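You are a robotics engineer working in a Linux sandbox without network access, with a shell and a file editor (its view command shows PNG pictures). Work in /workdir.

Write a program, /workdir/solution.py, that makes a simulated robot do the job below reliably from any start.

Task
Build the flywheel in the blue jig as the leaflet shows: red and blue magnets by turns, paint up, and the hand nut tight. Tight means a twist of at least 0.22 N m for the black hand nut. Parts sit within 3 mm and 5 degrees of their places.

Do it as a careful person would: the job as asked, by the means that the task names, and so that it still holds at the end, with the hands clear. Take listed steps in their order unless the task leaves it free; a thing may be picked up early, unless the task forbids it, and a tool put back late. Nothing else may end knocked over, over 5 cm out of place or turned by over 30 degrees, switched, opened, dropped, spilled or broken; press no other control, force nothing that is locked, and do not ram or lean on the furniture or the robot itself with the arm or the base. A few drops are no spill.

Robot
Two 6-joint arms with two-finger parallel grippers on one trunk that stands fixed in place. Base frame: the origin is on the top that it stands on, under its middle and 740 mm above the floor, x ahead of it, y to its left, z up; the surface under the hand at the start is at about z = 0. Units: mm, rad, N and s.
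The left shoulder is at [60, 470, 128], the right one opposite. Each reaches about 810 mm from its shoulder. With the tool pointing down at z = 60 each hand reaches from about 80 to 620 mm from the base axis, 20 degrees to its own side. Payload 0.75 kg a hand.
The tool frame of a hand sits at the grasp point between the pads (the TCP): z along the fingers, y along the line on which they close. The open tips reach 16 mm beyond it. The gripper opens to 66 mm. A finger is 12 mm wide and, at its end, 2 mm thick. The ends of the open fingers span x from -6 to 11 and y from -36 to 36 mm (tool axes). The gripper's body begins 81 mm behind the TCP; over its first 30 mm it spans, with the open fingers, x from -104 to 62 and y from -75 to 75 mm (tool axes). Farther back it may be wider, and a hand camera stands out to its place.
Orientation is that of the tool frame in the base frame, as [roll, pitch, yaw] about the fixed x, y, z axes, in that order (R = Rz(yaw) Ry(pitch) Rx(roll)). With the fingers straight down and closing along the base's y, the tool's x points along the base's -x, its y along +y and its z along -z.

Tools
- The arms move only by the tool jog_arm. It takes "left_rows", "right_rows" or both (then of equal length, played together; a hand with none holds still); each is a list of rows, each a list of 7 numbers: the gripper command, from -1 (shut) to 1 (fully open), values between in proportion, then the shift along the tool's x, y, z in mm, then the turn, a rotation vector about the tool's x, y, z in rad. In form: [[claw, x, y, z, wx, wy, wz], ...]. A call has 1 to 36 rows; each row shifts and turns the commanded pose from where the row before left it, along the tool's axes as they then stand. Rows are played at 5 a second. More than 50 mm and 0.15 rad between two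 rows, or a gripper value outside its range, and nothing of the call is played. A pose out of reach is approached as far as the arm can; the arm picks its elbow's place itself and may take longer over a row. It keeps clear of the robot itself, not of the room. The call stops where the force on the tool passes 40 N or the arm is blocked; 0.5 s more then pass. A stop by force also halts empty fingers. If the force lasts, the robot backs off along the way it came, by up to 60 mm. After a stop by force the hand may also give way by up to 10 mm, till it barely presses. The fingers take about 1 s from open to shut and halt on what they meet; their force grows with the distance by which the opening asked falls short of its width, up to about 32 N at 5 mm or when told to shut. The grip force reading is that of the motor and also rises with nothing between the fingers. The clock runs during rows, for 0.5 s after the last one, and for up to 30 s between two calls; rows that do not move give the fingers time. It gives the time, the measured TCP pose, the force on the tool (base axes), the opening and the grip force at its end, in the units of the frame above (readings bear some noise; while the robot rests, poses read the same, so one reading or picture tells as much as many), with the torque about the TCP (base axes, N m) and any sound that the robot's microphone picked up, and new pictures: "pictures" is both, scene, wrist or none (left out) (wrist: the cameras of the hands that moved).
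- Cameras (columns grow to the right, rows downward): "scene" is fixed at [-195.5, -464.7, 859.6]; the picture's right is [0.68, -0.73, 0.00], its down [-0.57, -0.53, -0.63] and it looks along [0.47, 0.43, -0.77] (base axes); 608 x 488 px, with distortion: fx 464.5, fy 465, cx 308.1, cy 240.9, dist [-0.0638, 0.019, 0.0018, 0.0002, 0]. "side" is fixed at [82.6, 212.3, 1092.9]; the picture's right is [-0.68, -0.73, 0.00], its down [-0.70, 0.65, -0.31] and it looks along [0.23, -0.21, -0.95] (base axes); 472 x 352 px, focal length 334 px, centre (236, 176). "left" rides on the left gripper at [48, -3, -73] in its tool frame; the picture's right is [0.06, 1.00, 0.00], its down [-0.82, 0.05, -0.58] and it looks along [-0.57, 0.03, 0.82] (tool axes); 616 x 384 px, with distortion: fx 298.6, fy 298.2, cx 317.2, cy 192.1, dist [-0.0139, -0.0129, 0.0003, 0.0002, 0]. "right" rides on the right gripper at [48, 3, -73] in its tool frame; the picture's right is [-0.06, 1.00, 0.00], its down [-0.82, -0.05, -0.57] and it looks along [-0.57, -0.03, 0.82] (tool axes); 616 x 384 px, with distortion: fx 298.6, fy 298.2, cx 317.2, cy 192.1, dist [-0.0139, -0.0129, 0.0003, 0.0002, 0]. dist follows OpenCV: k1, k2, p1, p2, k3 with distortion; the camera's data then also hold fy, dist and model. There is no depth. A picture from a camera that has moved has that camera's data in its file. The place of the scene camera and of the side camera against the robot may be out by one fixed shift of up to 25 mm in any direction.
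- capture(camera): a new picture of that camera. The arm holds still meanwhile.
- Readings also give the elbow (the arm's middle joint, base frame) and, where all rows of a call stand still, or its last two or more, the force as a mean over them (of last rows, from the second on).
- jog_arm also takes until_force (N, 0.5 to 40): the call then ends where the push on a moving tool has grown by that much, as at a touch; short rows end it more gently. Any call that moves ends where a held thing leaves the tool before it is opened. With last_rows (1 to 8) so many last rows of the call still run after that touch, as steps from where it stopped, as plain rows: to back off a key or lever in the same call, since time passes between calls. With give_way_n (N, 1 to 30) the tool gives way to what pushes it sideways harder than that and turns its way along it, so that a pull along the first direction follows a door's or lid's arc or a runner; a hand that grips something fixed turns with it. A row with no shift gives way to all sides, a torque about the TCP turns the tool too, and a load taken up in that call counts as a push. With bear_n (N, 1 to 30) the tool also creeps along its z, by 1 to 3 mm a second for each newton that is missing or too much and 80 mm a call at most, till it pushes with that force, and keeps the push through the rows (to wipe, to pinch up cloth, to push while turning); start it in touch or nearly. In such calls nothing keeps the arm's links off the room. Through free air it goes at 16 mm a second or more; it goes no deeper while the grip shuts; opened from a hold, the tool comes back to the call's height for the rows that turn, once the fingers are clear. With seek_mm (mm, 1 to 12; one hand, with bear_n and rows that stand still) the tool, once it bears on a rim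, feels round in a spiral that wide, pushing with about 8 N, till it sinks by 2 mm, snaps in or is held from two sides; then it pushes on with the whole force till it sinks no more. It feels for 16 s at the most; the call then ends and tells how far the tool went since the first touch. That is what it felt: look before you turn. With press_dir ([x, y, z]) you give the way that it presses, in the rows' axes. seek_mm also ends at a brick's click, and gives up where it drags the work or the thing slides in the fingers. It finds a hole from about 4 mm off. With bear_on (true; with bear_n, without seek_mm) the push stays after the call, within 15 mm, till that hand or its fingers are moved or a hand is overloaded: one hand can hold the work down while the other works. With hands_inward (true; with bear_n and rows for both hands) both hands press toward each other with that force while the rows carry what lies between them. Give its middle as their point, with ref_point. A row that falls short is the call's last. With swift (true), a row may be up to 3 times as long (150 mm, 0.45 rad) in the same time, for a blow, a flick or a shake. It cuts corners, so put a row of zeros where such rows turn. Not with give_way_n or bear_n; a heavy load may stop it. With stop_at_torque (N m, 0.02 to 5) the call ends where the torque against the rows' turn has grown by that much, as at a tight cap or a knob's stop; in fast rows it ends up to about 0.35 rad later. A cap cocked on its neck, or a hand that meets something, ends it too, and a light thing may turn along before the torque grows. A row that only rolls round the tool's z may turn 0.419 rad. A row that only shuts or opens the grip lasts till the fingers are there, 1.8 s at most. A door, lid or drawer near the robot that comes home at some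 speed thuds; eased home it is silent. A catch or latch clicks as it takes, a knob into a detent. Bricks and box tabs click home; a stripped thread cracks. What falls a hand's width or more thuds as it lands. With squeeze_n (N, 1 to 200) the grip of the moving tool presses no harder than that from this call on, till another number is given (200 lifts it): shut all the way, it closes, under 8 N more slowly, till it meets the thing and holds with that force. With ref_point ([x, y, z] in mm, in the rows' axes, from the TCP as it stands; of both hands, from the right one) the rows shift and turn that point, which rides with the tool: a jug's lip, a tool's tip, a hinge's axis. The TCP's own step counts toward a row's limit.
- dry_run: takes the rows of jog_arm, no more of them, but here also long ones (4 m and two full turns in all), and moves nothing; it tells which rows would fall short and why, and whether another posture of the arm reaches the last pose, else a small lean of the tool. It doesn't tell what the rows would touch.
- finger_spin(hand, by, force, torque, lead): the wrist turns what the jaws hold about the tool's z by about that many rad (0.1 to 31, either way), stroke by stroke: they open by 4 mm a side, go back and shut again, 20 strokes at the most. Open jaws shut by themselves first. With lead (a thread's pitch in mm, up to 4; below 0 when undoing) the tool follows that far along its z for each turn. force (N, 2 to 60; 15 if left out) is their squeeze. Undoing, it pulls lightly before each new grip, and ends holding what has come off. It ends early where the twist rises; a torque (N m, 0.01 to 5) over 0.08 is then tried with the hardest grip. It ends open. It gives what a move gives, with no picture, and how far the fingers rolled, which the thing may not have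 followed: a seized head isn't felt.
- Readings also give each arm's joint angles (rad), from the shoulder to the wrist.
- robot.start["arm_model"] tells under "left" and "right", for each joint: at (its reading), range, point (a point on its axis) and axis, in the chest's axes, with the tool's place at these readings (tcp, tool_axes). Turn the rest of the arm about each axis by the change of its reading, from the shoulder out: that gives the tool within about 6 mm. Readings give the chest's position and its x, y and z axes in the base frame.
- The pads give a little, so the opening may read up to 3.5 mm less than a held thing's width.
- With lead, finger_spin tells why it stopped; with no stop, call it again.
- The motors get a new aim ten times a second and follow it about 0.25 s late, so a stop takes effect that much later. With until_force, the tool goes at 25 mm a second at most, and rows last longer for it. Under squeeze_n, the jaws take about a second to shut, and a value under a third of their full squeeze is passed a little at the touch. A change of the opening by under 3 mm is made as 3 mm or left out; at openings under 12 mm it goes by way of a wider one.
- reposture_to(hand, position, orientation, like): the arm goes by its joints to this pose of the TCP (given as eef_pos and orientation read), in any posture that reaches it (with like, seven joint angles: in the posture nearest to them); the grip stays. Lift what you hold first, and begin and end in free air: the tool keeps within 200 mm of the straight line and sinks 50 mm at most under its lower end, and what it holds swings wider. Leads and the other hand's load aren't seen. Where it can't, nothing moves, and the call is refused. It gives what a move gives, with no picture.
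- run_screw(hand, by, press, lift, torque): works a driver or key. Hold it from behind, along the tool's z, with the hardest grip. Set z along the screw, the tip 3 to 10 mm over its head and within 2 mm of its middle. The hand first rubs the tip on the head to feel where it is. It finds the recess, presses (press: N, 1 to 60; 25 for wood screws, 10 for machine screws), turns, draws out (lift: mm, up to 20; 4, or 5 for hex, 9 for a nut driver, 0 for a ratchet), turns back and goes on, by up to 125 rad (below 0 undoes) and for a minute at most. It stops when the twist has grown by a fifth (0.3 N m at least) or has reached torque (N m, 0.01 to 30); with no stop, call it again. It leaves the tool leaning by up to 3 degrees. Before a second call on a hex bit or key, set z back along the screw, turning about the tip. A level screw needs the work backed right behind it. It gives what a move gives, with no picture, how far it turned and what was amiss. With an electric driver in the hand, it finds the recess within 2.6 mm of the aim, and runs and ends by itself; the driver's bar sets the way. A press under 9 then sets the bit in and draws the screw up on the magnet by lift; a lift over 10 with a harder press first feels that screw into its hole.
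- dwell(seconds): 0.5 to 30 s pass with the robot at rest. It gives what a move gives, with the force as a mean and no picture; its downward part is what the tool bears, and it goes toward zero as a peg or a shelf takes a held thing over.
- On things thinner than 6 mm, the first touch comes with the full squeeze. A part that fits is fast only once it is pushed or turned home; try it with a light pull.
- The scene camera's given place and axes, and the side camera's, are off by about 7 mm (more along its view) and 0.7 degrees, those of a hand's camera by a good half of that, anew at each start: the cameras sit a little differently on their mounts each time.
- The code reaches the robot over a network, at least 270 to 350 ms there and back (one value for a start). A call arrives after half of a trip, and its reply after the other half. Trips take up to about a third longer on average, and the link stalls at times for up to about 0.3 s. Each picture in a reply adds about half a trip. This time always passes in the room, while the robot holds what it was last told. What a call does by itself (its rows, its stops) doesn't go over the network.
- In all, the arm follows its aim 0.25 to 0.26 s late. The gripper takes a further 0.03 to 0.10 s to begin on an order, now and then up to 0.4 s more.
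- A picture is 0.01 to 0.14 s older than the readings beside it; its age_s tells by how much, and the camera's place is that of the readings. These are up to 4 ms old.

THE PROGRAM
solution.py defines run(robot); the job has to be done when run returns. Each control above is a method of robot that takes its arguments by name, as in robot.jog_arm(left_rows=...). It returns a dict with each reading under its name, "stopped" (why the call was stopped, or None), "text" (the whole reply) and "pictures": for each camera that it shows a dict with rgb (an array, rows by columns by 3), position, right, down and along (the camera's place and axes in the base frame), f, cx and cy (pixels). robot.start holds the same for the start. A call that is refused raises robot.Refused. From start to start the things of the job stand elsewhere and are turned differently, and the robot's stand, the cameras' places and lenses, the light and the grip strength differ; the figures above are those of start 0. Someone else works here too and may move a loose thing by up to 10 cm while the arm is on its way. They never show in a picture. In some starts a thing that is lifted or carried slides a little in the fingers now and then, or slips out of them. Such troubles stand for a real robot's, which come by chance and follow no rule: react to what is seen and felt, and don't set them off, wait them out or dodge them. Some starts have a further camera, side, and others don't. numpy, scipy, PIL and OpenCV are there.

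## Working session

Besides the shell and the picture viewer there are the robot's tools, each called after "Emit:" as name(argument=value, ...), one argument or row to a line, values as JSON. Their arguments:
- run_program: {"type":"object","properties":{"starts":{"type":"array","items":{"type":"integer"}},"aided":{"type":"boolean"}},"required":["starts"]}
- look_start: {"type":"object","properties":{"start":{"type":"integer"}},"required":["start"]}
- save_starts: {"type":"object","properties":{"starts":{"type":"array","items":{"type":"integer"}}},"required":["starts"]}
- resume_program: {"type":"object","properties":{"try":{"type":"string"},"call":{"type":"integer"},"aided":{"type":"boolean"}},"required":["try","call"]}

Start 0 reads:
time_s: 0.0
left_eef_pos: [281.4, 62.0, 279.6]
left_orientation: [3.128, -0.007, 3.135]
left_contact_force: [-0.5, -1.2, 0.4]
left_moment: [-0.01, -0.01, -0.02]
left_grip_width: 65.9
left_gripper_force: 0.0
left_joint angles: [1.073, 0.468, 0.0, 0.726, 0.0, 1.963, 1.066]
left_elbow: [150.0, 303.9, 369.0]
right_eef_pos: [337.5, -244.9, 274.1]
right_orientation: [-3.135, -0.01, -3.137]
right_contact_force: [-0.5, -0.1, -0.6]
right_moment: [0.02, -0.01, 0.02]
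right_grip_width: 65.9
right_gripper_force: 0.1
right_joint angles: [0.681, 0.014, 0.0, 1.401, 0.002, 1.74, 0.674]
right_elbow: [108.9, -430.1, 427.1]
chest position: [0.2, -0.2, 127.9]
chest axes: [[1.0, -0.0002, 0.0], [0.0002, 1.0, 0.0], [0.0, 0.0, 1.0]]
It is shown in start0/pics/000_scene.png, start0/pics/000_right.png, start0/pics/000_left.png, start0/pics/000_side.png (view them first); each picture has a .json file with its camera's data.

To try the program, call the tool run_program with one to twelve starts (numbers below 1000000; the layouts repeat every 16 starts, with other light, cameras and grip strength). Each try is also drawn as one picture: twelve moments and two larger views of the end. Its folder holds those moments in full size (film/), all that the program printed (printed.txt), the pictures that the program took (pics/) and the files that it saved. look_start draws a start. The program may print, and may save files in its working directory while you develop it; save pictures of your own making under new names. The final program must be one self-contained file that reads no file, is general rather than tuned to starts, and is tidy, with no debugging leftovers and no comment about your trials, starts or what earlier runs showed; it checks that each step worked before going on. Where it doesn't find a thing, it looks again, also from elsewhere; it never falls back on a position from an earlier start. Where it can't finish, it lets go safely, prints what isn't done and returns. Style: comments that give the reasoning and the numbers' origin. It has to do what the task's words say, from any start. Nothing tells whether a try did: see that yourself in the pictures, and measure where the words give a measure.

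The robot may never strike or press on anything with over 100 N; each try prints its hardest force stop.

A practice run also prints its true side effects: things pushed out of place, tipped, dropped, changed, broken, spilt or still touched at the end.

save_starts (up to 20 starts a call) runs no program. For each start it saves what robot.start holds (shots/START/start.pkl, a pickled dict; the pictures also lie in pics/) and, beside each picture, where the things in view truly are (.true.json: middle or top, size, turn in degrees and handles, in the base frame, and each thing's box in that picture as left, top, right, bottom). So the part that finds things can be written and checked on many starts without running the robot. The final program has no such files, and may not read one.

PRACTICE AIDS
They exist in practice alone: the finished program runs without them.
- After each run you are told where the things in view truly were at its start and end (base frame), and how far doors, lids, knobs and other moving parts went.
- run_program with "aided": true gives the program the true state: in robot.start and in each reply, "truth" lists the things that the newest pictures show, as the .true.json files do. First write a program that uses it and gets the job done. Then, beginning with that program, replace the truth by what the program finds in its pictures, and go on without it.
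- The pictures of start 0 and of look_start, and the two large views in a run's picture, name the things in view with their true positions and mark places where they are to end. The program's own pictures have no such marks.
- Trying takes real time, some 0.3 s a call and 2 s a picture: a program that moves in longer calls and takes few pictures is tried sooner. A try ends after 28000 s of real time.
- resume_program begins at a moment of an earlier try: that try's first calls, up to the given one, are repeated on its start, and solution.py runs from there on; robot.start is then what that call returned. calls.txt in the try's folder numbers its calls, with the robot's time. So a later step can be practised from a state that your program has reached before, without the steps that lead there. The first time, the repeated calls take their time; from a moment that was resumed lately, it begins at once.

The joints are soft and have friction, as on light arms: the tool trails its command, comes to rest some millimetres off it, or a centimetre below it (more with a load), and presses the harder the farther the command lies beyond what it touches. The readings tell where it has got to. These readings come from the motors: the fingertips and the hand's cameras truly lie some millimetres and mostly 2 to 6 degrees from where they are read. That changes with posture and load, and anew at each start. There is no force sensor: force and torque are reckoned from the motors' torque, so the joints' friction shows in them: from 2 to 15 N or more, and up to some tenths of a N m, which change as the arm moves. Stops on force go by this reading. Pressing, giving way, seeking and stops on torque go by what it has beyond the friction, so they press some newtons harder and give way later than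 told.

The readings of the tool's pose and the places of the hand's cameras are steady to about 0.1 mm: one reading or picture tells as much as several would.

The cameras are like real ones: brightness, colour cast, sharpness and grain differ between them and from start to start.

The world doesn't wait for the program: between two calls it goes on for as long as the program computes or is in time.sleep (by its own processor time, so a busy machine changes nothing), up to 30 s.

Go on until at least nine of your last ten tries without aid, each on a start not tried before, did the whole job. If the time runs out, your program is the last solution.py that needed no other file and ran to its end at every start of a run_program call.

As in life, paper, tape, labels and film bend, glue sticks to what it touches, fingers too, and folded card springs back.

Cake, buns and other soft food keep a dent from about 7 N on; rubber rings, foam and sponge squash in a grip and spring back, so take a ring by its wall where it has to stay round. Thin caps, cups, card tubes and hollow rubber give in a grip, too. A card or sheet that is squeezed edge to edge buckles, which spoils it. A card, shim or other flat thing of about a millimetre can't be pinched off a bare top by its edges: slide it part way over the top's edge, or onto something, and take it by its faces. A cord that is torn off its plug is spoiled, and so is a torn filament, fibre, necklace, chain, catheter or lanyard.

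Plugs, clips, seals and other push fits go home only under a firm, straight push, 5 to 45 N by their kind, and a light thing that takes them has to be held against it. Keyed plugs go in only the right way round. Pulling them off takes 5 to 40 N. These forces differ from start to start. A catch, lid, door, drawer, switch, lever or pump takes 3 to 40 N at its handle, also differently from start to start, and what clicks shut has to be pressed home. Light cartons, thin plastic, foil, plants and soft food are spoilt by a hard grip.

```bash
cd /workdir; ls -laR . | head -50; cat start0/pics/*.json; nproc; free -g; python3 -V
```

```text
.:
total 16
drwxr-xr-x  4 agent agent 4096 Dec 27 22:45 .
drwxr-xr-x 22 root  root  4096 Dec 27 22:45 ..
drwxr-xr-x  2 agent agent 4096 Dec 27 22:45 pics
drwxr-xr-x  3 agent agent 4096 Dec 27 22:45 start0

./pics:
total 8
drwxr-xr-x 2 agent agent 4096 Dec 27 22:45 .
drwxr-xr-x 4 agent agent 4096 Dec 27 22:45 ..

./start0:
total 12
drwxr-xr-x 3 agent agent 4096 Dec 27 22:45 .
drwxr-xr-x 4 agent agent 4096 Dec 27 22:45 ..
drwxr-xr-x 2 agent agent 4096 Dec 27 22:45 pics

./start0/pics:
total 1316
drwxr-xr-x 2 agent agent   4096 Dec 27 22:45 .
drwxr-xr-x 3 agent agent   4096 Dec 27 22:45 ..
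-rw-r--r-- 1 agent agent    273 Jan  1  1970 000_left.json
-rw-r--r-- 1 agent agent 358316 Jan  1  1970 000_left.png
-rw-r--r-- 1 agent agent    276 Jan  1  1970 000_right.json
-rw-r--r-- 1 agent agent 258596 Jan  1  1970 000_right.png
-rw-r--r-- 1 agent agent    273 Jan  1  1970 000_scene.json
-rw-r--r-- 1 agent agent 431985 Jan  1  1970 000_scene.png
-rw-r--r-- 1 agent agent    195 Jan  1  1970 000_side.json
-rw-r--r-- 1 agent agent 263856 Jan  1  1970 000_side.png
{"position": [234.6, 58.7, 352.5], "right": [-0.0535, 0.9985, 0.0148], "down": [0.8207, 0.0355, 0.5703], "along": [0.5688, 0.0427, -0.8213], "f": 298.6, "cx": 317.2, "cy": 192.1, "fy": 298.2, "dist": [-0.0139, -0.0129, 0.0003, 0.0002, 0], "model": "radial", "age_s": 0.027}{"position": [290.3, -241.3, 347.7], "right": [0.0539, 0.9986, -0.0064], "down": [0.8233, -0.0409, 0.5662], "along": [0.5651, -0.0357, -0.8242], "f": 298.6, "cx": 317.2, "cy": 192.1, "fy": 298.2, "dist": [-0.0139, -0.0129, 0.0003, 0.0002, 0], "model": "radial", "age_s": 0.05}{"position": [-195.5, -464.7, 859.6], "right": [0.6791, -0.7341, 0.0], "down": [-0.5676, -0.525, -0.6342], "along": [0.4656, 0.4307, -0.7732], "f": 464.5, "cx": 308.1, "cy": 240.9, "fy": 465.0, "dist": [-0.0638, 0.019, 0.0018, 0.0002, 0], "model": "radial", "age_s": 0.095}{"position": [82.6, 212.3, 1092.9], "right": [-0.6795, -0.7337, 0.0], "down": [-0.6977, 0.6462, -0.3092], "along": [0.2268, -0.2101, -0.951], "f": 333.7, "cx": 236.0, "cy": 176.0, "age_s": 0.059}2
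               total        used        free      shared  buff/cache   available
Mem:               3           0           3           0           0           3
Swap:              0           0           0
Python 3.13.15
```

View /workdir/start0/pics/000_scene.png

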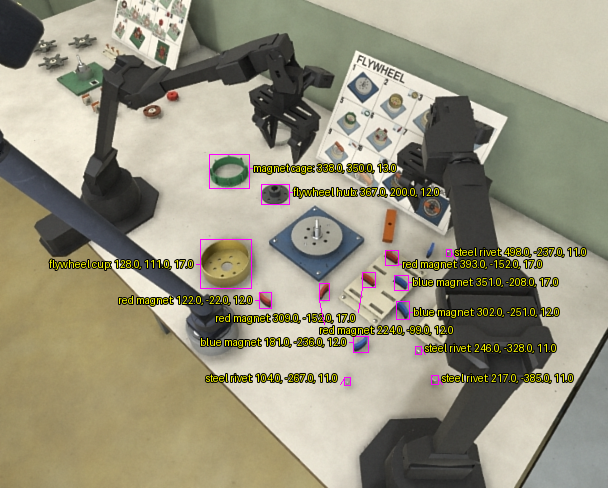

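View /workdir/start0/pics/000_right.png

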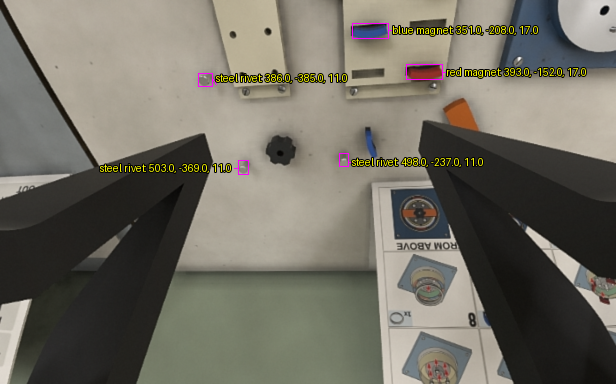

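View /workdir/start0/pics/000_left.png

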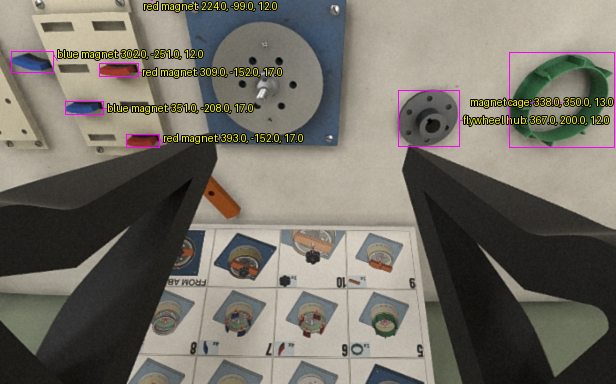

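View /workdir/start0/pics/000_side.png

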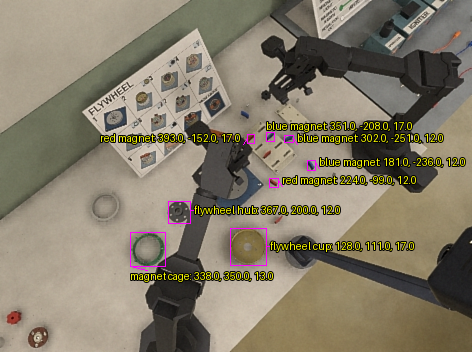

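Emit:
save_starts(
  starts=[0,1,2,3,4,5,6,7,8,9,10,11,12,13,14,15],
)

```text
shots/0: start.pkl, pics/000_scene.true.json, pics/000_right.true.json, pics/000_left.true.json, pics/000_side.true.json
shots/1: start.pkl, pics/000_scene.true.json, pics/000_right.true.json, pics/000_left.true.json, pics/000_side.true.json
shots/2: start.pkl, pics/000_scene.true.json, pics/000_right.true.json, pics/000_left.true.json, pics/000_side.true.json
shots/3: start.pkl, pics/000_scene.true.json, pics/000_right.true.json, pics/000_left.true.json, pics/000_side.true.json
shots/4: start.pkl, pics/000_scene.true.json, pics/000_right.true.json, pics/000_left.true.json, pics/000_side.true.json
shots/5: start.pkl, pics/000_scene.true.json, pics/000_right.true.json, pics/000_left.true.json, pics/000_side.true.json
shots/6: start.pkl, pics/000_scene.true.json, pics/000_right.true.json, pics/000_left.true.json, pics/000_side.true.json
shots/7: start.pkl, pics/000_scene.true.json, pics/000_right.true.json, pics/000_left.true.json, pics/000_side.true.json
shots/8: start.pkl, pics/000_scene.true.json, pics/000_right.true.json, pics/000_left.true.json, pics/000_side.true.json
shots/9: start.pkl, pics/000_scene.true.json, pics/000_right.true.json, pics/000_left.true.json, pics/000_side.true.json
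shots/10: start.pkl, pics/000_scene.true.json, pics/000_right.true.json, pics/000_left.true.json, pics/000_side.true.json
shots/11: start.pkl, pics/000_scene.true.json, pics/000_right.true.json, pics/000_left.true.json, pics/000_side.true.json
shots/12: start.pkl, pics/000_scene.true.json, pics/000_right.true.json, pics/000_left.true.json, pics/000_side.true.json
shots/13: start.pkl, pics/000_scene.true.json, pics/000_right.true.json, pics/000_left.true.json, pics/000_side.true.json
shots/14: start.pkl, pics/000_scene.true.json, pics/000_right.true.json, pics/000_left.true.json, pics/000_side.true.json
shots/15: start.pkl, pics/000_scene.true.json, pics/000_right.true.json, pics/000_left.true.json, pics/000_side.true.json
```

```bash
cd /workdir; ls -R shots/0; for f in shots/0/pics/*.true.json; do echo $f; python3 -c "
import json,sys
d=json.load(open('$f'))
print(type(d))
for t in (d if isinstance(d,list) else d.items()): print(t)
"; done; python3 -c "
import pickle
d=pickle.load(open('shots/0/start.pkl','rb'))
for k,v in d.items():
    if k=='pictures':
        for c,p in v.items(): print(c,{a:(b.shape if hasattr(b,'shape') else b) for a,b in p.items()})
    else: print(k,':',v)
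"; pip list 2>/dev/null
```

```text
shots/0:
pics
start.pkl

shots/0/pics:
000_left.json
000_left.png
000_left.true.json
000_right.json
000_right.png
000_right.true.json
000_scene.json
000_scene.png
000_scene.true.json
000_side.json
000_side.png
000_side.true.json
shots/0/pics/000_left.true.json
<class 'dict'>
('time_s', 0.0)
('things', [{'name': 'flywheel cup', 'centre': [128.0, 111.0, 17.0], 'size': [111.0, 111.0, 34.0], 'yaw': -151.0, 'tilt': 0, 'foot_top_z': [0.0, 34.0]}, {'name': 'flywheel hub', 'centre': [367.0, 200.0, 12.0], 'size': [72.0, 72.0, 24.0], 'yaw': -51.0, 'tilt': 0, 'foot_top_z': [0.0, 24.0], 'box': [398, 90, 459, 146]}, {'name': 'steel rivet', 'centre': [104.0, -267.0, 11.0], 'size': [11.0, 11.0, 22.0], 'yaw': 154.0, 'tilt': 0, 'foot_top_z': [0.0, 22.0]}, {'name': 'steel rivet', 'centre': [246.0, -328.0, 11.0], 'size': [11.0, 11.0, 22.0], 'yaw': 41.0, 'tilt': 0, 'foot_top_z': [0.0, 22.0]}, {'name': 'steel rivet', 'centre': [503.0, -369.0, 11.0], 'size': [11.0, 11.0, 22.0], 'yaw': -135.0, 'tilt': 0, 'foot_top_z': [0.0, 22.0]}, {'name': 'steel rivet', 'centre': [498.0, -237.0, 11.0], 'size': [11.0, 11.0, 22.0], 'yaw': 97.0, 'tilt': 0, 'foot_top_z': [0.0, 22.0]}, {'name': 'steel rivet', 'centre': [386.0, -385.0, 11.0], 'size': [11.0, 11.0, 22.0], 'yaw': -64.0, 'tilt': 0, 'foot_top_z': [0.0, 22.0]}, {'name': 'steel rivet', 'centre': [217.0, -385.0, 11.0], 'size': [11.0, 11.0, 22.0], 'yaw': 83.0, 'tilt': 0, 'foot_top_z': [0.0, 22.0]}, {'name': 'magnet cage', 'centre': [338.0, 350.0, 13.0], 'size': [103.0, 103.0, 26.0], 'yaw': -63.0, 'tilt': 0, 'foot_top_z': [0.0, 26.0], 'box': [509, 52, 614, 147]}, {'name': 'red magnet', 'centre': [122.0, -22.0, 12.0], 'size': [8.0, 33.0, 24.0], 'yaw': 180.0, 'tilt': 0, 'foot_top_z': [0.0, 24.0]}, {'name': 'blue magnet', 'centre':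 [181.0, -236.0, 12.0], 'size': [8.0, 33.0, 24.0], 'yaw': -100.0, 'tilt': 0, 'foot_top_z': [0.0, 24.0]}, {'name': 'red magnet', 'centre': [309.0, -152.0, 17.0], 'size': [8.0, 33.0, 24.0], 'yaw': 0.0, 'tilt': 0, 'foot_top_z': [5.0, 29.0], 'box': [99, 63, 138, 76]}, {'name': 'blue magnet', 'centre': [302.0, -251.0, 12.0], 'size': [8.0, 33.0, 24.0], 'yaw': -17.0, 'tilt': 0, 'foot_top_z': [0.0, 24.0], 'box': [11, 51, 53, 72]}, {'name': 'red magnet', 'centre': [224.0, -99.0, 12.0], 'size': [8.0, 33.0, 24.0], 'yaw': 100.0, 'tilt': 0, 'foot_top_z': [0.0, 24.0], 'box': [143, -16, 162, -4]}, {'name': 'blue magnet', 'centre': [351.0, -208.0, 17.0], 'size': [8.0, 33.0, 24.0], 'yaw': 0.0, 'tilt': 0, 'foot_top_z': [5.0, 29.0], 'box': [65, 101, 103, 114]}, {'name': 'red magnet', 'centre': [393.0, -152.0, 17.0], 'size': [8.0, 33.0, 24.0], 'yaw': 0.0, 'tilt': 0, 'foot_top_z': [5.0, 29.0], 'box': [126, 134, 159, 147]}])
shots/0/pics/000_right.true.json
<class 'dict'>
('time_s', 0.0)
('things', [{'name': 'flywheel cup', 'centre': [128.0, 111.0, 17.0], 'size': [111.0, 111.0, 34.0], 'yaw': -151.0, 'tilt': 0, 'foot_top_z': [0.0, 34.0]}, {'name': 'flywheel hub', 'centre': [367.0, 200.0, 12.0], 'size': [72.0, 72.0, 24.0], 'yaw': -51.0, 'tilt': 0, 'foot_top_z': [0.0, 24.0]}, {'name': 'steel rivet', 'centre': [104.0, -267.0, 11.0], 'size': [11.0, 11.0, 22.0], 'yaw': 154.0, 'tilt': 0, 'foot_top_z': [0.0, 22.0]}, {'name': 'steel rivet', 'centre': [246.0, -328.0, 11.0], 'size': [11.0, 11.0, 22.0], 'yaw': 41.0, 'tilt': 0, 'foot_top_z': [0.0, 22.0]}, {'name': 'steel rivet', 'centre': [503.0, -369.0, 11.0], 'size': [11.0, 11.0, 22.0], 'yaw': -135.0, 'tilt': 0, 'foot_top_z': [0.0, 22.0], 'box': [238, 160, 248, 174]}, {'name': 'steel rivet', 'centre': [498.0, -237.0, 11.0], 'size': [11.0, 11.0, 22.0], 'yaw':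 97.0, 'tilt': 0, 'foot_top_z': [0.0, 22.0], 'box': [339, 153, 348, 166]}, {'name': 'steel rivet', 'centre': [386.0, -385.0, 11.0], 'size': [11.0, 11.0, 22.0], 'yaw': -64.0, 'tilt': 0, 'foot_top_z': [0.0, 22.0], 'box': [198, 73, 212, 86]}, {'name': 'steel rivet', 'centre': [217.0, -385.0, 11.0], 'size': [11.0, 11.0, 22.0], 'yaw': 83.0, 'tilt': 0, 'foot_top_z': [0.0, 22.0]}, {'name': 'magnet cage', 'centre': [338.0, 350.0, 13.0], 'size': [103.0, 103.0, 26.0], 'yaw': -63.0, 'tilt': 0, 'foot_top_z': [0.0, 26.0]}, {'name': 'red magnet', 'centre': [122.0, -22.0, 12.0], 'size': [8.0, 33.0, 24.0], 'yaw': 180.0, 'tilt': 0, 'foot_top_z': [0.0, 24.0]}, {'name': 'blue magnet', 'centre': [181.0, -236.0, 12.0], 'size': [8.0, 33.0, 24.0], 'yaw': -100.0, 'tilt': 0, 'foot_top_z': [0.0, 24.0]}, {'name': 'red magnet', 'centre': [309.0, -152.0, 17.0], 'size': [8.0, 33.0, 24.0], 'yaw': 0.0, 'tilt': 0, 'foot_top_z': [5.0, 29.0]}, {'name': 'blue magnet', 'centre': [302.0, -251.0, 12.0], 'size': [8.0, 33.0, 24.0], 'yaw': -17.0, 'tilt': 0, 'foot_top_z': [0.0, 24.0]}, {'name': 'red magnet', 'centre': [224.0, -99.0, 12.0], 'size': [8.0, 33.0, 24.0], 'yaw': 100.0, 'tilt': 0, 'foot_top_z': [0.0, 24.0]}, {'name': 'blue magnet', 'centre': [351.0, -208.0, 17.0], 'size': [8.0, 33.0, 24.0], 'yaw': 0.0, 'tilt': 0, 'foot_top_z': [5.0, 29.0], 'box': [352, 23, 388, 38]}, {'name': 'red magnet', 'centre': [393.0, -152.0, 17.0], 'size': [8.0, 33.0, 24.0], 'yaw': 0.0, 'tilt': 0, 'foot_top_z': [5.0, 29.0], 'box': [406, 64, 442, 79]}])
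shots/0/pics/000_scene.true.json
<class 'dict'>
('time_s', 0.0)
('things', [{'name': 'flywheel cup', 'centre': [128.0, 111.0, 17.0], 'size': [111.0, 111.0, 34.0], 'yaw': -151.0, 'tilt': 0, 'foot_top_z': [0.0, 34.0], 'box': [200, 239, 251, 288]}, {'name': 'flywheel hub', 'centre': [367.0, 200.0, 12.0], 'size': [72.0, 72.0, 24.0], 'yaw': -51.0, 'tilt': 0, 'foot_top_z': [0.0, 24.0], 'box': [261, 184, 289, 204]}, {'name': 'steel rivet', 'centre': [104.0, -267.0, 11.0], 'size': [11.0, 11.0, 22.0], 'yaw': 154.0, 'tilt': 0, 'foot_top_z': [0.0, 22.0], 'box': [344, 377, 350, 385]}, {'name': 'steel rivet', 'centre': [246.0, -328.0, 11.0], 'size': [11.0, 11.0, 22.0], 'yaw': 41.0, 'tilt': 0, 'foot_top_z': [0.0, 22.0], 'box': [415, 346, 421, 354]}, {'name': 'steel rivet', 'centre': [503.0, -369.0, 11.0], 'size': [11.0, 11.0, 22.0], 'yaw': -135.0, 'tilt': 0, 'foot_top_z': [0.0, 22.0]}, {'name': 'steel rivet', 'centre': [498.0, -237.0, 11.0], 'size': [11.0, 11.0, 22.0], 'yaw': 97.0, 'tilt': 0, 'foot_top_z': [0.0, 22.0], 'box': [446, 249, 451, 256]}, {'name': 'steel rivet', 'centre': [386.0, -385.0, 11.0], 'size': [11.0, 11.0, 22.0], 'yaw': -64.0, 'tilt': 0, 'foot_top_z': [0.0, 22.0]}, {'name': 'steel rivet', 'centre': [217.0, -385.0, 11.0], 'size': [11.0, 11.0, 22.0], 'yaw': 83.0, 'tilt': 0, 'foot_top_z': [0.0, 22.0], 'box': [431, 375, 438, 384]}, {'name': 'magnet cage', 'centre': [338.0, 350.0, 13.0], 'size': [103.0, 103.0, 26.0], 'yaw': -63.0, 'tilt': 0, 'foot_top_z': [0.0, 26.0], 'box': [209, 154, 249, 188]}, {'name': 'red magnet', 'centre': [122.0, -22.0, 12.0], 'size': [8.0, 33.0, 24.0], 'yaw': 180.0, 'tilt': 0, 'foot_top_z': [0.0, 24.0], 'box': [259, 292, 271, 308]}, {'name': 'blue magnet', 'centre': [181.0, -236.0, 12.0], 'size': [8.0, 33.0, 24.0], 'yaw': -100.0, 'tilt': 0, 'foot_top_z':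 [0.0, 24.0], 'box': [353, 336, 368, 352]}, {'name': 'red magnet', 'centre': [309.0, -152.0, 17.0], 'size': [8.0, 33.0, 24.0], 'yaw': 0.0, 'tilt': 0, 'foot_top_z': [5.0, 29.0], 'box': [362, 272, 375, 287]}, {'name': 'blue magnet', 'centre': [302.0, -251.0, 12.0], 'size': [8.0, 33.0, 24.0], 'yaw': -17.0, 'tilt': 0, 'foot_top_z': [0.0, 24.0], 'box': [396, 301, 409, 319]}, {'name': 'red magnet', 'centre': [224.0, -99.0, 12.0], 'size': [8.0, 33.0, 24.0], 'yaw': 100.0, 'tilt': 0, 'foot_top_z': [0.0, 24.0], 'box': [319, 283, 329, 300]}, {'name': 'blue magnet', 'centre': [351.0, -208.0, 17.0], 'size': [8.0, 33.0, 24.0], 'yaw': 0.0, 'tilt': 0, 'foot_top_z': [5.0, 29.0], 'box': [394, 275, 408, 290]}, {'name': 'red magnet', 'centre': [393.0, -152.0, 17.0], 'size': [8.0, 33.0, 24.0], 'yaw': 0.0, 'tilt': 0, 'foot_top_z': [5.0, 29.0], 'box': [385, 250, 398, 265]}])
shots/0/pics/000_side.true.json
<class 'dict'>
('time_s', 0.0)
('things', [{'name': 'flywheel cup', 'centre': [128.0, 111.0, 17.0], 'size': [111.0, 111.0, 34.0], 'yaw': -151.0, 'tilt': 0, 'foot_top_z': [0.0, 34.0], 'box': [230, 228, 266, 265]}, {'name': 'flywheel hub', 'centre': [367.0, 200.0, 12.0], 'size': [72.0, 72.0, 24.0], 'yaw': -51.0, 'tilt': 0, 'foot_top_z': [0.0, 24.0], 'box': [168, 201, 190, 223]}, {'name': 'steel rivet', 'centre': [104.0, -267.0, 11.0], 'size': [11.0, 11.0, 22.0], 'yaw': 154.0, 'tilt': 0, 'foot_top_z': [0.0, 22.0]}, {'name': 'steel rivet', 'centre': [246.0, -328.0, 11.0], 'size': [11.0, 11.0, 22.0], 'yaw': 41.0, 'tilt': 0, 'foot_top_z': [0.0, 22.0]}, {'name': 'steel rivet', 'centre': [503.0, -369.0, 11.0], 'size': [11.0, 11.0, 22.0], 'yaw': -135.0, 'tilt': 0, 'foot_top_z': [0.0, 22.0]}, {'name': 'steel rivet', 'centre': [498.0, -237.0, 11.0], 'size': [11.0, 11.0, 22.0], 'yaw': 97.0, 'tilt': 0, 'foot_top_z':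 [0.0, 22.0]}, {'name': 'steel rivet', 'centre': [386.0, -385.0, 11.0], 'size': [11.0, 11.0, 22.0], 'yaw': -64.0, 'tilt': 0, 'foot_top_z': [0.0, 22.0]}, {'name': 'steel rivet', 'centre': [217.0, -385.0, 11.0], 'size': [11.0, 11.0, 22.0], 'yaw': 83.0, 'tilt': 0, 'foot_top_z': [0.0, 22.0]}, {'name': 'magnet cage', 'centre': [338.0, 350.0, 13.0], 'size': [103.0, 103.0, 26.0], 'yaw': -63.0, 'tilt': 0, 'foot_top_z': [0.0, 26.0], 'box': [130, 232, 165, 266]}, {'name': 'red magnet', 'centre': [122.0, -22.0, 12.0], 'size': [8.0, 33.0, 24.0], 'yaw': 180.0, 'tilt': 0, 'foot_top_z': [0.0, 24.0]}, {'name': 'blue magnet', 'centre': [181.0, -236.0, 12.0], 'size': [8.0, 33.0, 24.0], 'yaw': -100.0, 'tilt': 0, 'foot_top_z': [0.0, 24.0], 'box': [307, 160, 315, 170]}, {'name': 'red magnet', 'centre': [309.0, -152.0, 17.0], 'size': [8.0, 33.0, 24.0], 'yaw': 0.0, 'tilt': 0, 'foot_top_z': [5.0, 29.0]}, {'name': 'blue magnet', 'centre': [302.0, -251.0, 12.0], 'size': [8.0, 33.0, 24.0], 'yaw': -17.0, 'tilt': 0, 'foot_top_z': [0.0, 24.0], 'box': [284, 135, 293, 142]}, {'name': 'red magnet', 'centre': [224.0, -99.0, 12.0], 'size': [8.0, 33.0, 24.0], 'yaw': 100.0, 'tilt': 0, 'foot_top_z': [0.0, 24.0], 'box': [269, 178, 278, 187]}, {'name': 'blue magnet', 'centre': [351.0, -208.0, 17.0], 'size': [8.0, 33.0, 24.0], 'yaw': 0.0, 'tilt': 0, 'foot_top_z': [5.0, 29.0], 'box': [266, 132, 274, 141]}, {'name': 'red magnet', 'centre': [393.0, -152.0, 17.0], 'size': [8.0, 33.0, 24.0], 'yaw': 0.0, 'tilt': 0, 'foot_top_z': [5.0, 29.0], 'box': [247, 134, 254, 143]}])
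stopped : None
text : time_s: 0.0
left_eef_pos: [281.4, 62.0, 279.6]
left_orientation: [3.128, -0.007, 3.135]
left_contact_force: [-0.5, -1.2, 0.4]
left_moment: [-0.01, -0.01, -0.02]
left_grip_width: 65.9
left_gripper_force: 0.0
left_joint angles: [1.073, 0.468, 0.0, 0.726, 0.0, 1.963, 1.066]
left_elbow: [150.0, 303.9, 369.0]
right_eef_pos: [337.5, -244.9, 274.1]
right_orientation: [-3.135, -0.01, -3.137]
right_contact_force: [-0.5, -0.1, -0.6]
right_moment: [0.02, -0.01, 0.02]
right_grip_width: 65.9
right_gripper_force: 0.1
right_joint angles: [0.681, 0.014, 0.0, 1.401, 0.002, 1.74, 0.674]
right_elbow: [108.9, -430.1, 427.1]
chest position: [0.2, -0.2, 127.9]
chest axes: [[1.0, -0.0002, 0.0], [0.0002, 1.0, 0.0], [0.0, 0.0, 1.0]]
time_s : 0.0
left_eef_pos : [281.4, 62.0, 279.6]
left_orientation : [3.128, -0.007, 3.135]
left_contact_force : [-0.5, -1.2, 0.4]
left_moment : [-0.01, -0.01, -0.02]
left_grip_width : 65.9
left_gripper_force : 0.0
left_joint angles : [1.073, 0.468, 0.0, 0.726, 0.0, 1.963, 1.066]
left_elbow : [150.0, 303.9, 369.0]
right_eef_pos : [337.5, -244.9, 274.1]
right_orientation : [-3.135, -0.01, -3.137]
right_contact_force : [-0.5, -0.1, -0.6]
right_moment : [0.02, -0.01, 0.02]
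right_grip_width : 65.9
right_gripper_force : 0.1
right_joint angles : [0.681, 0.014, 0.0, 1.401, 0.002, 1.74, 0.674]
right_elbow : [108.9, -430.1, 427.1]
chest position : [0.2, -0.2, 127.9]
chest axes : [[1.0, -0.0002, 0.0], [0.0002, 1.0, 0.0], [0.0, 0.0, 1.0]]
scene {'position': (3,), 'right': (3,), 'down': (3,), 'along': (3,), 'f': 464.5, 'cx': 308.1, 'cy': 240.9, 'fy': 465.0, 'dist': (5,), 'model': 'radial', 'age_s': 0.095, 'rgb': (488, 608, 3)}
right {'position': (3,), 'right': (3,), 'down': (3,), 'along': (3,), 'f': 298.6, 'cx': 317.2, 'cy': 192.1, 'fy': 298.2, 'dist': (5,), 'model': 'radial', 'age_s': 0.05, 'rgb': (384, 616, 3)}
left {'position': (3,), 'right': (3,), 'down': (3,), 'along': (3,), 'f': 298.6, 'cx': 317.2, 'cy': 192.1, 'fy': 298.2, 'dist': (5,), 'model': 'radial', 'age_s': 0.027, 'rgb': (384, 616, 3)}
side {'position': (3,), 'right': (3,), 'down': (3,), 'along': (3,), 'f': 333.7, 'cx': 236.0, 'cy': 176.0, 'age_s': 0.059, 'rgb': (352, 472, 3)}
arm_model : {'left': {'at': [1.07355, 0.4681, 0.0, 0.72571, -0.00035, 1.96332, 1.06587], 'range': [[-3.05433, 3.05433], [-1.81514, 1.22173], [0.0, 0.0], [0.03491, 3.10669], [-3.05433, 3.05433], [-1.8326, 2.19911], [-3.05433, 3.05433]], 'point': [[60.0, 470.0, -48.0], [60.0, 470.0, 0.0], [60.0, 470.0, 0.0], [149.9, 304.3, 240.9], [238.6, 140.9, 314.5], [283.0, 59.2, 351.3], [282.2, 60.6, 246.6]], 'axis': [[0.0, 0.0, -1.0], [0.8789, 0.477, 0.0], [0.0, 0.0, 0.0], [0.8789, 0.477, 0.0], [-0.4435, 0.8172, -0.3681], [0.8789, 0.4771, 0.0003], [0.0072, -0.0138, 0.9999]], 'slides': [False, False, False, False, False, False, False], 'tcp': [281.6, 61.9, 151.6], 'tool_axes': [[-1.0, 0.0067, 0.0065], [0.0068, 0.9999, 0.0138], [-0.0064, 0.0138, -0.9999]]}, 'right': {'at': [0.67998, 0.01361, 0.0, 1.4015, 0.00262, 1.73974, 0.67457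], 'range': [[-3.05433, 3.05433], [-1.81514, 1.22173], [0.0, 0.0], [0.03491, 3.10669], [-3.05433, 3.05433], [-1.8326, 2.19911], [-3.05433, 3.05433]], 'point': [[60.0, -470.0, -48.0], [60.0, -470.0, 0.0], [60.0, -470.0, 0.0], [109.5, -430.0, 299.2], [263.1, -305.8, 330.2], [339.9, -243.6, 345.7], [338.7, -244.3, 241.0]], 'axis': [[0.0, 0.0, 1.0], [-0.6288, 0.7776, 0.0], [0.0, 0.0, 0.0], [-0.6288, 0.7776, 0.0], [0.7682, 0.6212, 0.155], [-0.6291, 0.7773, 0.0026], [-0.012, -0.0064, -0.9999]], 'slides': [False, False, False, False, False, False, False], 'tcp': [337.6, -244.9, 146.0], 'tool_axes': [[-0.9999, -0.0051, 0.0113], [-0.0052, 1.0, -0.0063], [-0.0112, -0.0064, -0.9999]]}}
```

```bash
cd /workdir; python3 -c "
import cv2, numpy as np, pickle
for name,cam in (('scene','scene'),):
  for b in range(4):
    ims=[]
    for s in range(b*4,b*4+4):
        im=cv2.imread(f'shots/{s}/pics/000_{cam}.png')
        im=cv2.resize(im,None,fx=1.5,fy=1.5,interpolation=cv2.INTER_CUBIC)
        cv2.putText(im,str(s),(10,40),0,1.2,(0,0,255),2)
        ims.append(im)
    h=max(i.shape[0] for i in ims); w=max(i.shape[1] for i in ims)
    ims=[cv2.copyMakeBorder(i,0,h-i.shape[0],0,w-i.shape[1],0) for i in ims]
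    cv2.imwrite(f'/tmp/m{b}.png',np.vstack([np.hstack(ims[:2]),np.hstack(ims[2:])]))
for s in range(16):
    d=pickle.load(open(f'shots/{s}/start.pkl','rb'))
    print(s,d['left_eef_pos'],d['right_eef_pos'],d['chest position'],{c:(p['rgb'].shape,np.round(p['position']).tolist(),p['f']) for c,p in d['pictures'].items()})
"; python3 -c "import scipy,cv2,numpy;print(scipy.__version__,cv2.__version__,numpy.__version__)"; python3 -c "import matplotlib" ; python3 -c "import mujoco"; which gcc
```

```text
0 [281.4, 62.0, 279.6] [337.5, -244.9, 274.1] [0.2, -0.2, 127.9] {'scene': ((488, 608, 3), [-196.0, -465.0, 860.0], 464.5), 'right': ((384, 616, 3), [290.0, -241.0, 348.0], 298.6), 'left': ((384, 616, 3), [235.0, 59.0, 352.0], 298.6), 'side': ((352, 472, 3), [83.0, 212.0, 1093.0], 333.7)}
1 [300.6, 469.8, 324.7] [254.7, -331.8, 331.6] [-0.1, 0.1, 128.0] {'scene': ((488, 608, 3), [-174.0, 372.0, 1003.0], 610.9), 'right': ((384, 616, 3), [209.0, -329.0, 405.0], 298.6), 'left': ((384, 616, 3), [254.0, 467.0, 397.0], 298.6), 'side': ((352, 472, 3), [309.0, 407.0, 1460.0], 483.6)}
2 [300.9, 469.4, 325.3] [305.8, -393.5, 353.8] [0.0, -0.0, 128.3] {'scene': ((488, 608, 3), [591.0, -1127.0, 370.0], 560.8), 'right': ((384, 616, 3), [260.0, -391.0, 428.0], 298.6), 'left': ((384, 616, 3), [254.0, 465.0, 398.0], 298.6), 'side': ((352, 472, 3), [39.0, -254.0, 1250.0], 446.7)}
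3 [320.9, 146.0, 272.1] [324.8, -137.5, 246.6] [0.2, -0.1, 127.8] {'scene': ((488, 608, 3), [-142.0, -476.0, 876.0], 514.9), 'right': ((384, 616, 3), [277.0, -133.0, 320.0], 298.6), 'left': ((384, 616, 3), [274.0, 143.0, 345.0], 298.6), 'side': ((352, 472, 3), [-295.0, -704.0, 358.0], 408.0)}
4 [314.6, 160.0, 247.4] [321.4, -145.5, 246.8] [-0.1, 0.1, 128.0] {'scene': ((488, 608, 3), [378.0, 57.0, 1175.0], 517.9), 'right': ((384, 616, 3), [275.0, -143.0, 320.0], 298.6), 'left': ((384, 616, 3), [268.0, 156.0, 320.0], 298.6), 'side': ((352, 472, 3), [-417.0, 936.0, 917.0], 483.6)}
5 [334.3, 112.1, 246.2] [293.1, -197.7, 267.8] [0.1, -0.1, 128.1] {'scene': ((488, 608, 3), [474.0, -858.0, 502.0], 499.3), 'right': ((384, 616, 3), [245.0, -194.0, 341.0], 298.6), 'left': ((384, 616, 3), [287.0, 109.0, 319.0], 298.6), 'side': ((352, 472, 3), [22.0, 274.0, 1099.0], 363.7)}
6 [397.1, 469.7, 309.7] [270.0, -362.3, 315.1] [0.2, 0.1, 127.9] {'scene': ((488, 608, 3), [-110.0, 440.0, 988.0], 514.3), 'right': ((384, 616, 3), [224.0, -360.0, 388.0], 298.6), 'left': ((384, 616, 3), [350.0, 466.0, 383.0], 298.6), 'side': ((352, 472, 3), [486.0, 22.0, 1208.0], 483.6)}
7 [342.3, 84.2, 246.0] [305.6, -176.5, 247.4] [0.1, -0.0, 128.0] {'scene': ((488, 608, 3), [-219.0, -520.0, 1195.0], 610.9), 'right': ((384, 616, 3), [258.0, -174.0, 321.0], 298.6), 'left': ((384, 616, 3), [295.0, 80.0, 319.0], 298.6), 'side': ((352, 472, 3), [80.0, 151.0, 1047.0], 303.9)}
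8 [338.8, 97.0, 246.3] [350.5, -226.5, 247.6] [0.2, 0.1, 128.1] {'scene': ((488, 608, 3), [337.0, -952.0, 372.0], 477.1), 'right': ((384, 616, 3), [304.0, -224.0, 321.0], 298.6), 'left': ((384, 616, 3), [290.0, 93.0, 318.0], 298.6), 'side': ((352, 472, 3), [-40.0, 16.0, 1125.0], 448.6)}
9 [287.8, 17.6, 246.1] [297.7, -189.0, 287.6] [0.0, -0.1, 128.1] {'scene': ((488, 608, 3), [599.0, -767.0, 663.0], 464.6), 'right': ((384, 616, 3), [250.0, -186.0, 361.0], 298.6), 'left': ((384, 616, 3), [240.0, 14.0, 319.0], 298.6), 'side': ((352, 472, 3), [-188.0, -172.0, 1439.0], 483.6)}
10 [396.6, 470.7, 289.3] [283.0, -391.2, 295.2] [0.1, 0.1, 128.0] {'scene': ((488, 608, 3), [280.0, -957.0, 473.0], 492.8), 'right': ((384, 616, 3), [237.0, -388.0, 369.0], 298.6), 'left': ((384, 616, 3), [350.0, 467.0, 363.0], 298.6), 'side': ((352, 472, 3), [-228.0, 804.0, 1057.0], 483.6)}
11 [286.4, 29.6, 245.6] [374.9, -282.9, 247.0] [-0.1, 0.0, 127.9] {'scene': ((488, 608, 3), [398.0, -955.0, 331.0], 573.2), 'right': ((384, 616, 3), [328.0, -278.0, 321.0], 298.6), 'left': ((384, 616, 3), [240.0, 26.0, 318.0], 298.6), 'side': ((352, 472, 3), [-1.0, -96.0, 1077.0], 436.1)}
12 [343.8, 78.3, 245.8] [300.6, -290.4, 269.1] [0.0, -0.0, 127.9] {'scene': ((488, 608, 3), [-219.0, 630.0, 1253.0], 610.9), 'right': ((384, 616, 3), [253.0, -287.0, 342.0], 298.6), 'left': ((384, 616, 3), [297.0, 75.0, 319.0], 298.6), 'side': ((352, 472, 3), [516.0, 331.0, 1450.0], 483.6)}
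13 [287.3, 16.9, 245.8] [325.4, -262.1, 248.1] [0.1, 0.1, 128.1] {'scene': ((488, 608, 3), [115.0, -921.0, 396.0], 576.6), 'right': ((384, 616, 3), [278.0, -259.0, 322.0], 298.6), 'left': ((384, 616, 3), [243.0, 13.0, 315.0], 298.6), 'side': ((352, 472, 3), [-68.0, -197.0, 1383.0], 483.6)}
14 [397.3, 470.6, 307.0] [332.0, -426.5, 312.7] [-0.1, -0.3, 128.0] {'scene': ((488, 608, 3), [-195.0, 526.0, 824.0], 586.7), 'right': ((384, 616, 3), [285.0, -423.0, 386.0], 298.6), 'left': ((384, 616, 3), [351.0, 468.0, 380.0], 298.6), 'side': ((352, 472, 3), [19.0, -272.0, 1103.0], 430.9)}
15 [270.8, 100.0, 290.4] [318.6, -150.1, 246.8] [-0.0, -0.1, 128.0] {'scene': ((488, 608, 3), [-335.0, -594.0, 696.0], 482.8), 'right': ((384, 616, 3), [271.0, -148.0, 320.0], 298.6), 'left': ((384, 616, 3), [223.0, 96.0, 363.0], 298.6), 'side': ((352, 472, 3), [-136.0, 242.0, 1125.0], 374.4)}
1.16.1 4.12.0 2.3.5Traceback (most recent call last):
  File "<string>", line 1, in <module>
    import matplotlib
ModuleNotFoundError: No module named 'matplotlib'
which: no gcc in (/usr/local/sbin:/usr/local/bin:/usr/sbin:/usr/bin:/sbin:/bin)
```

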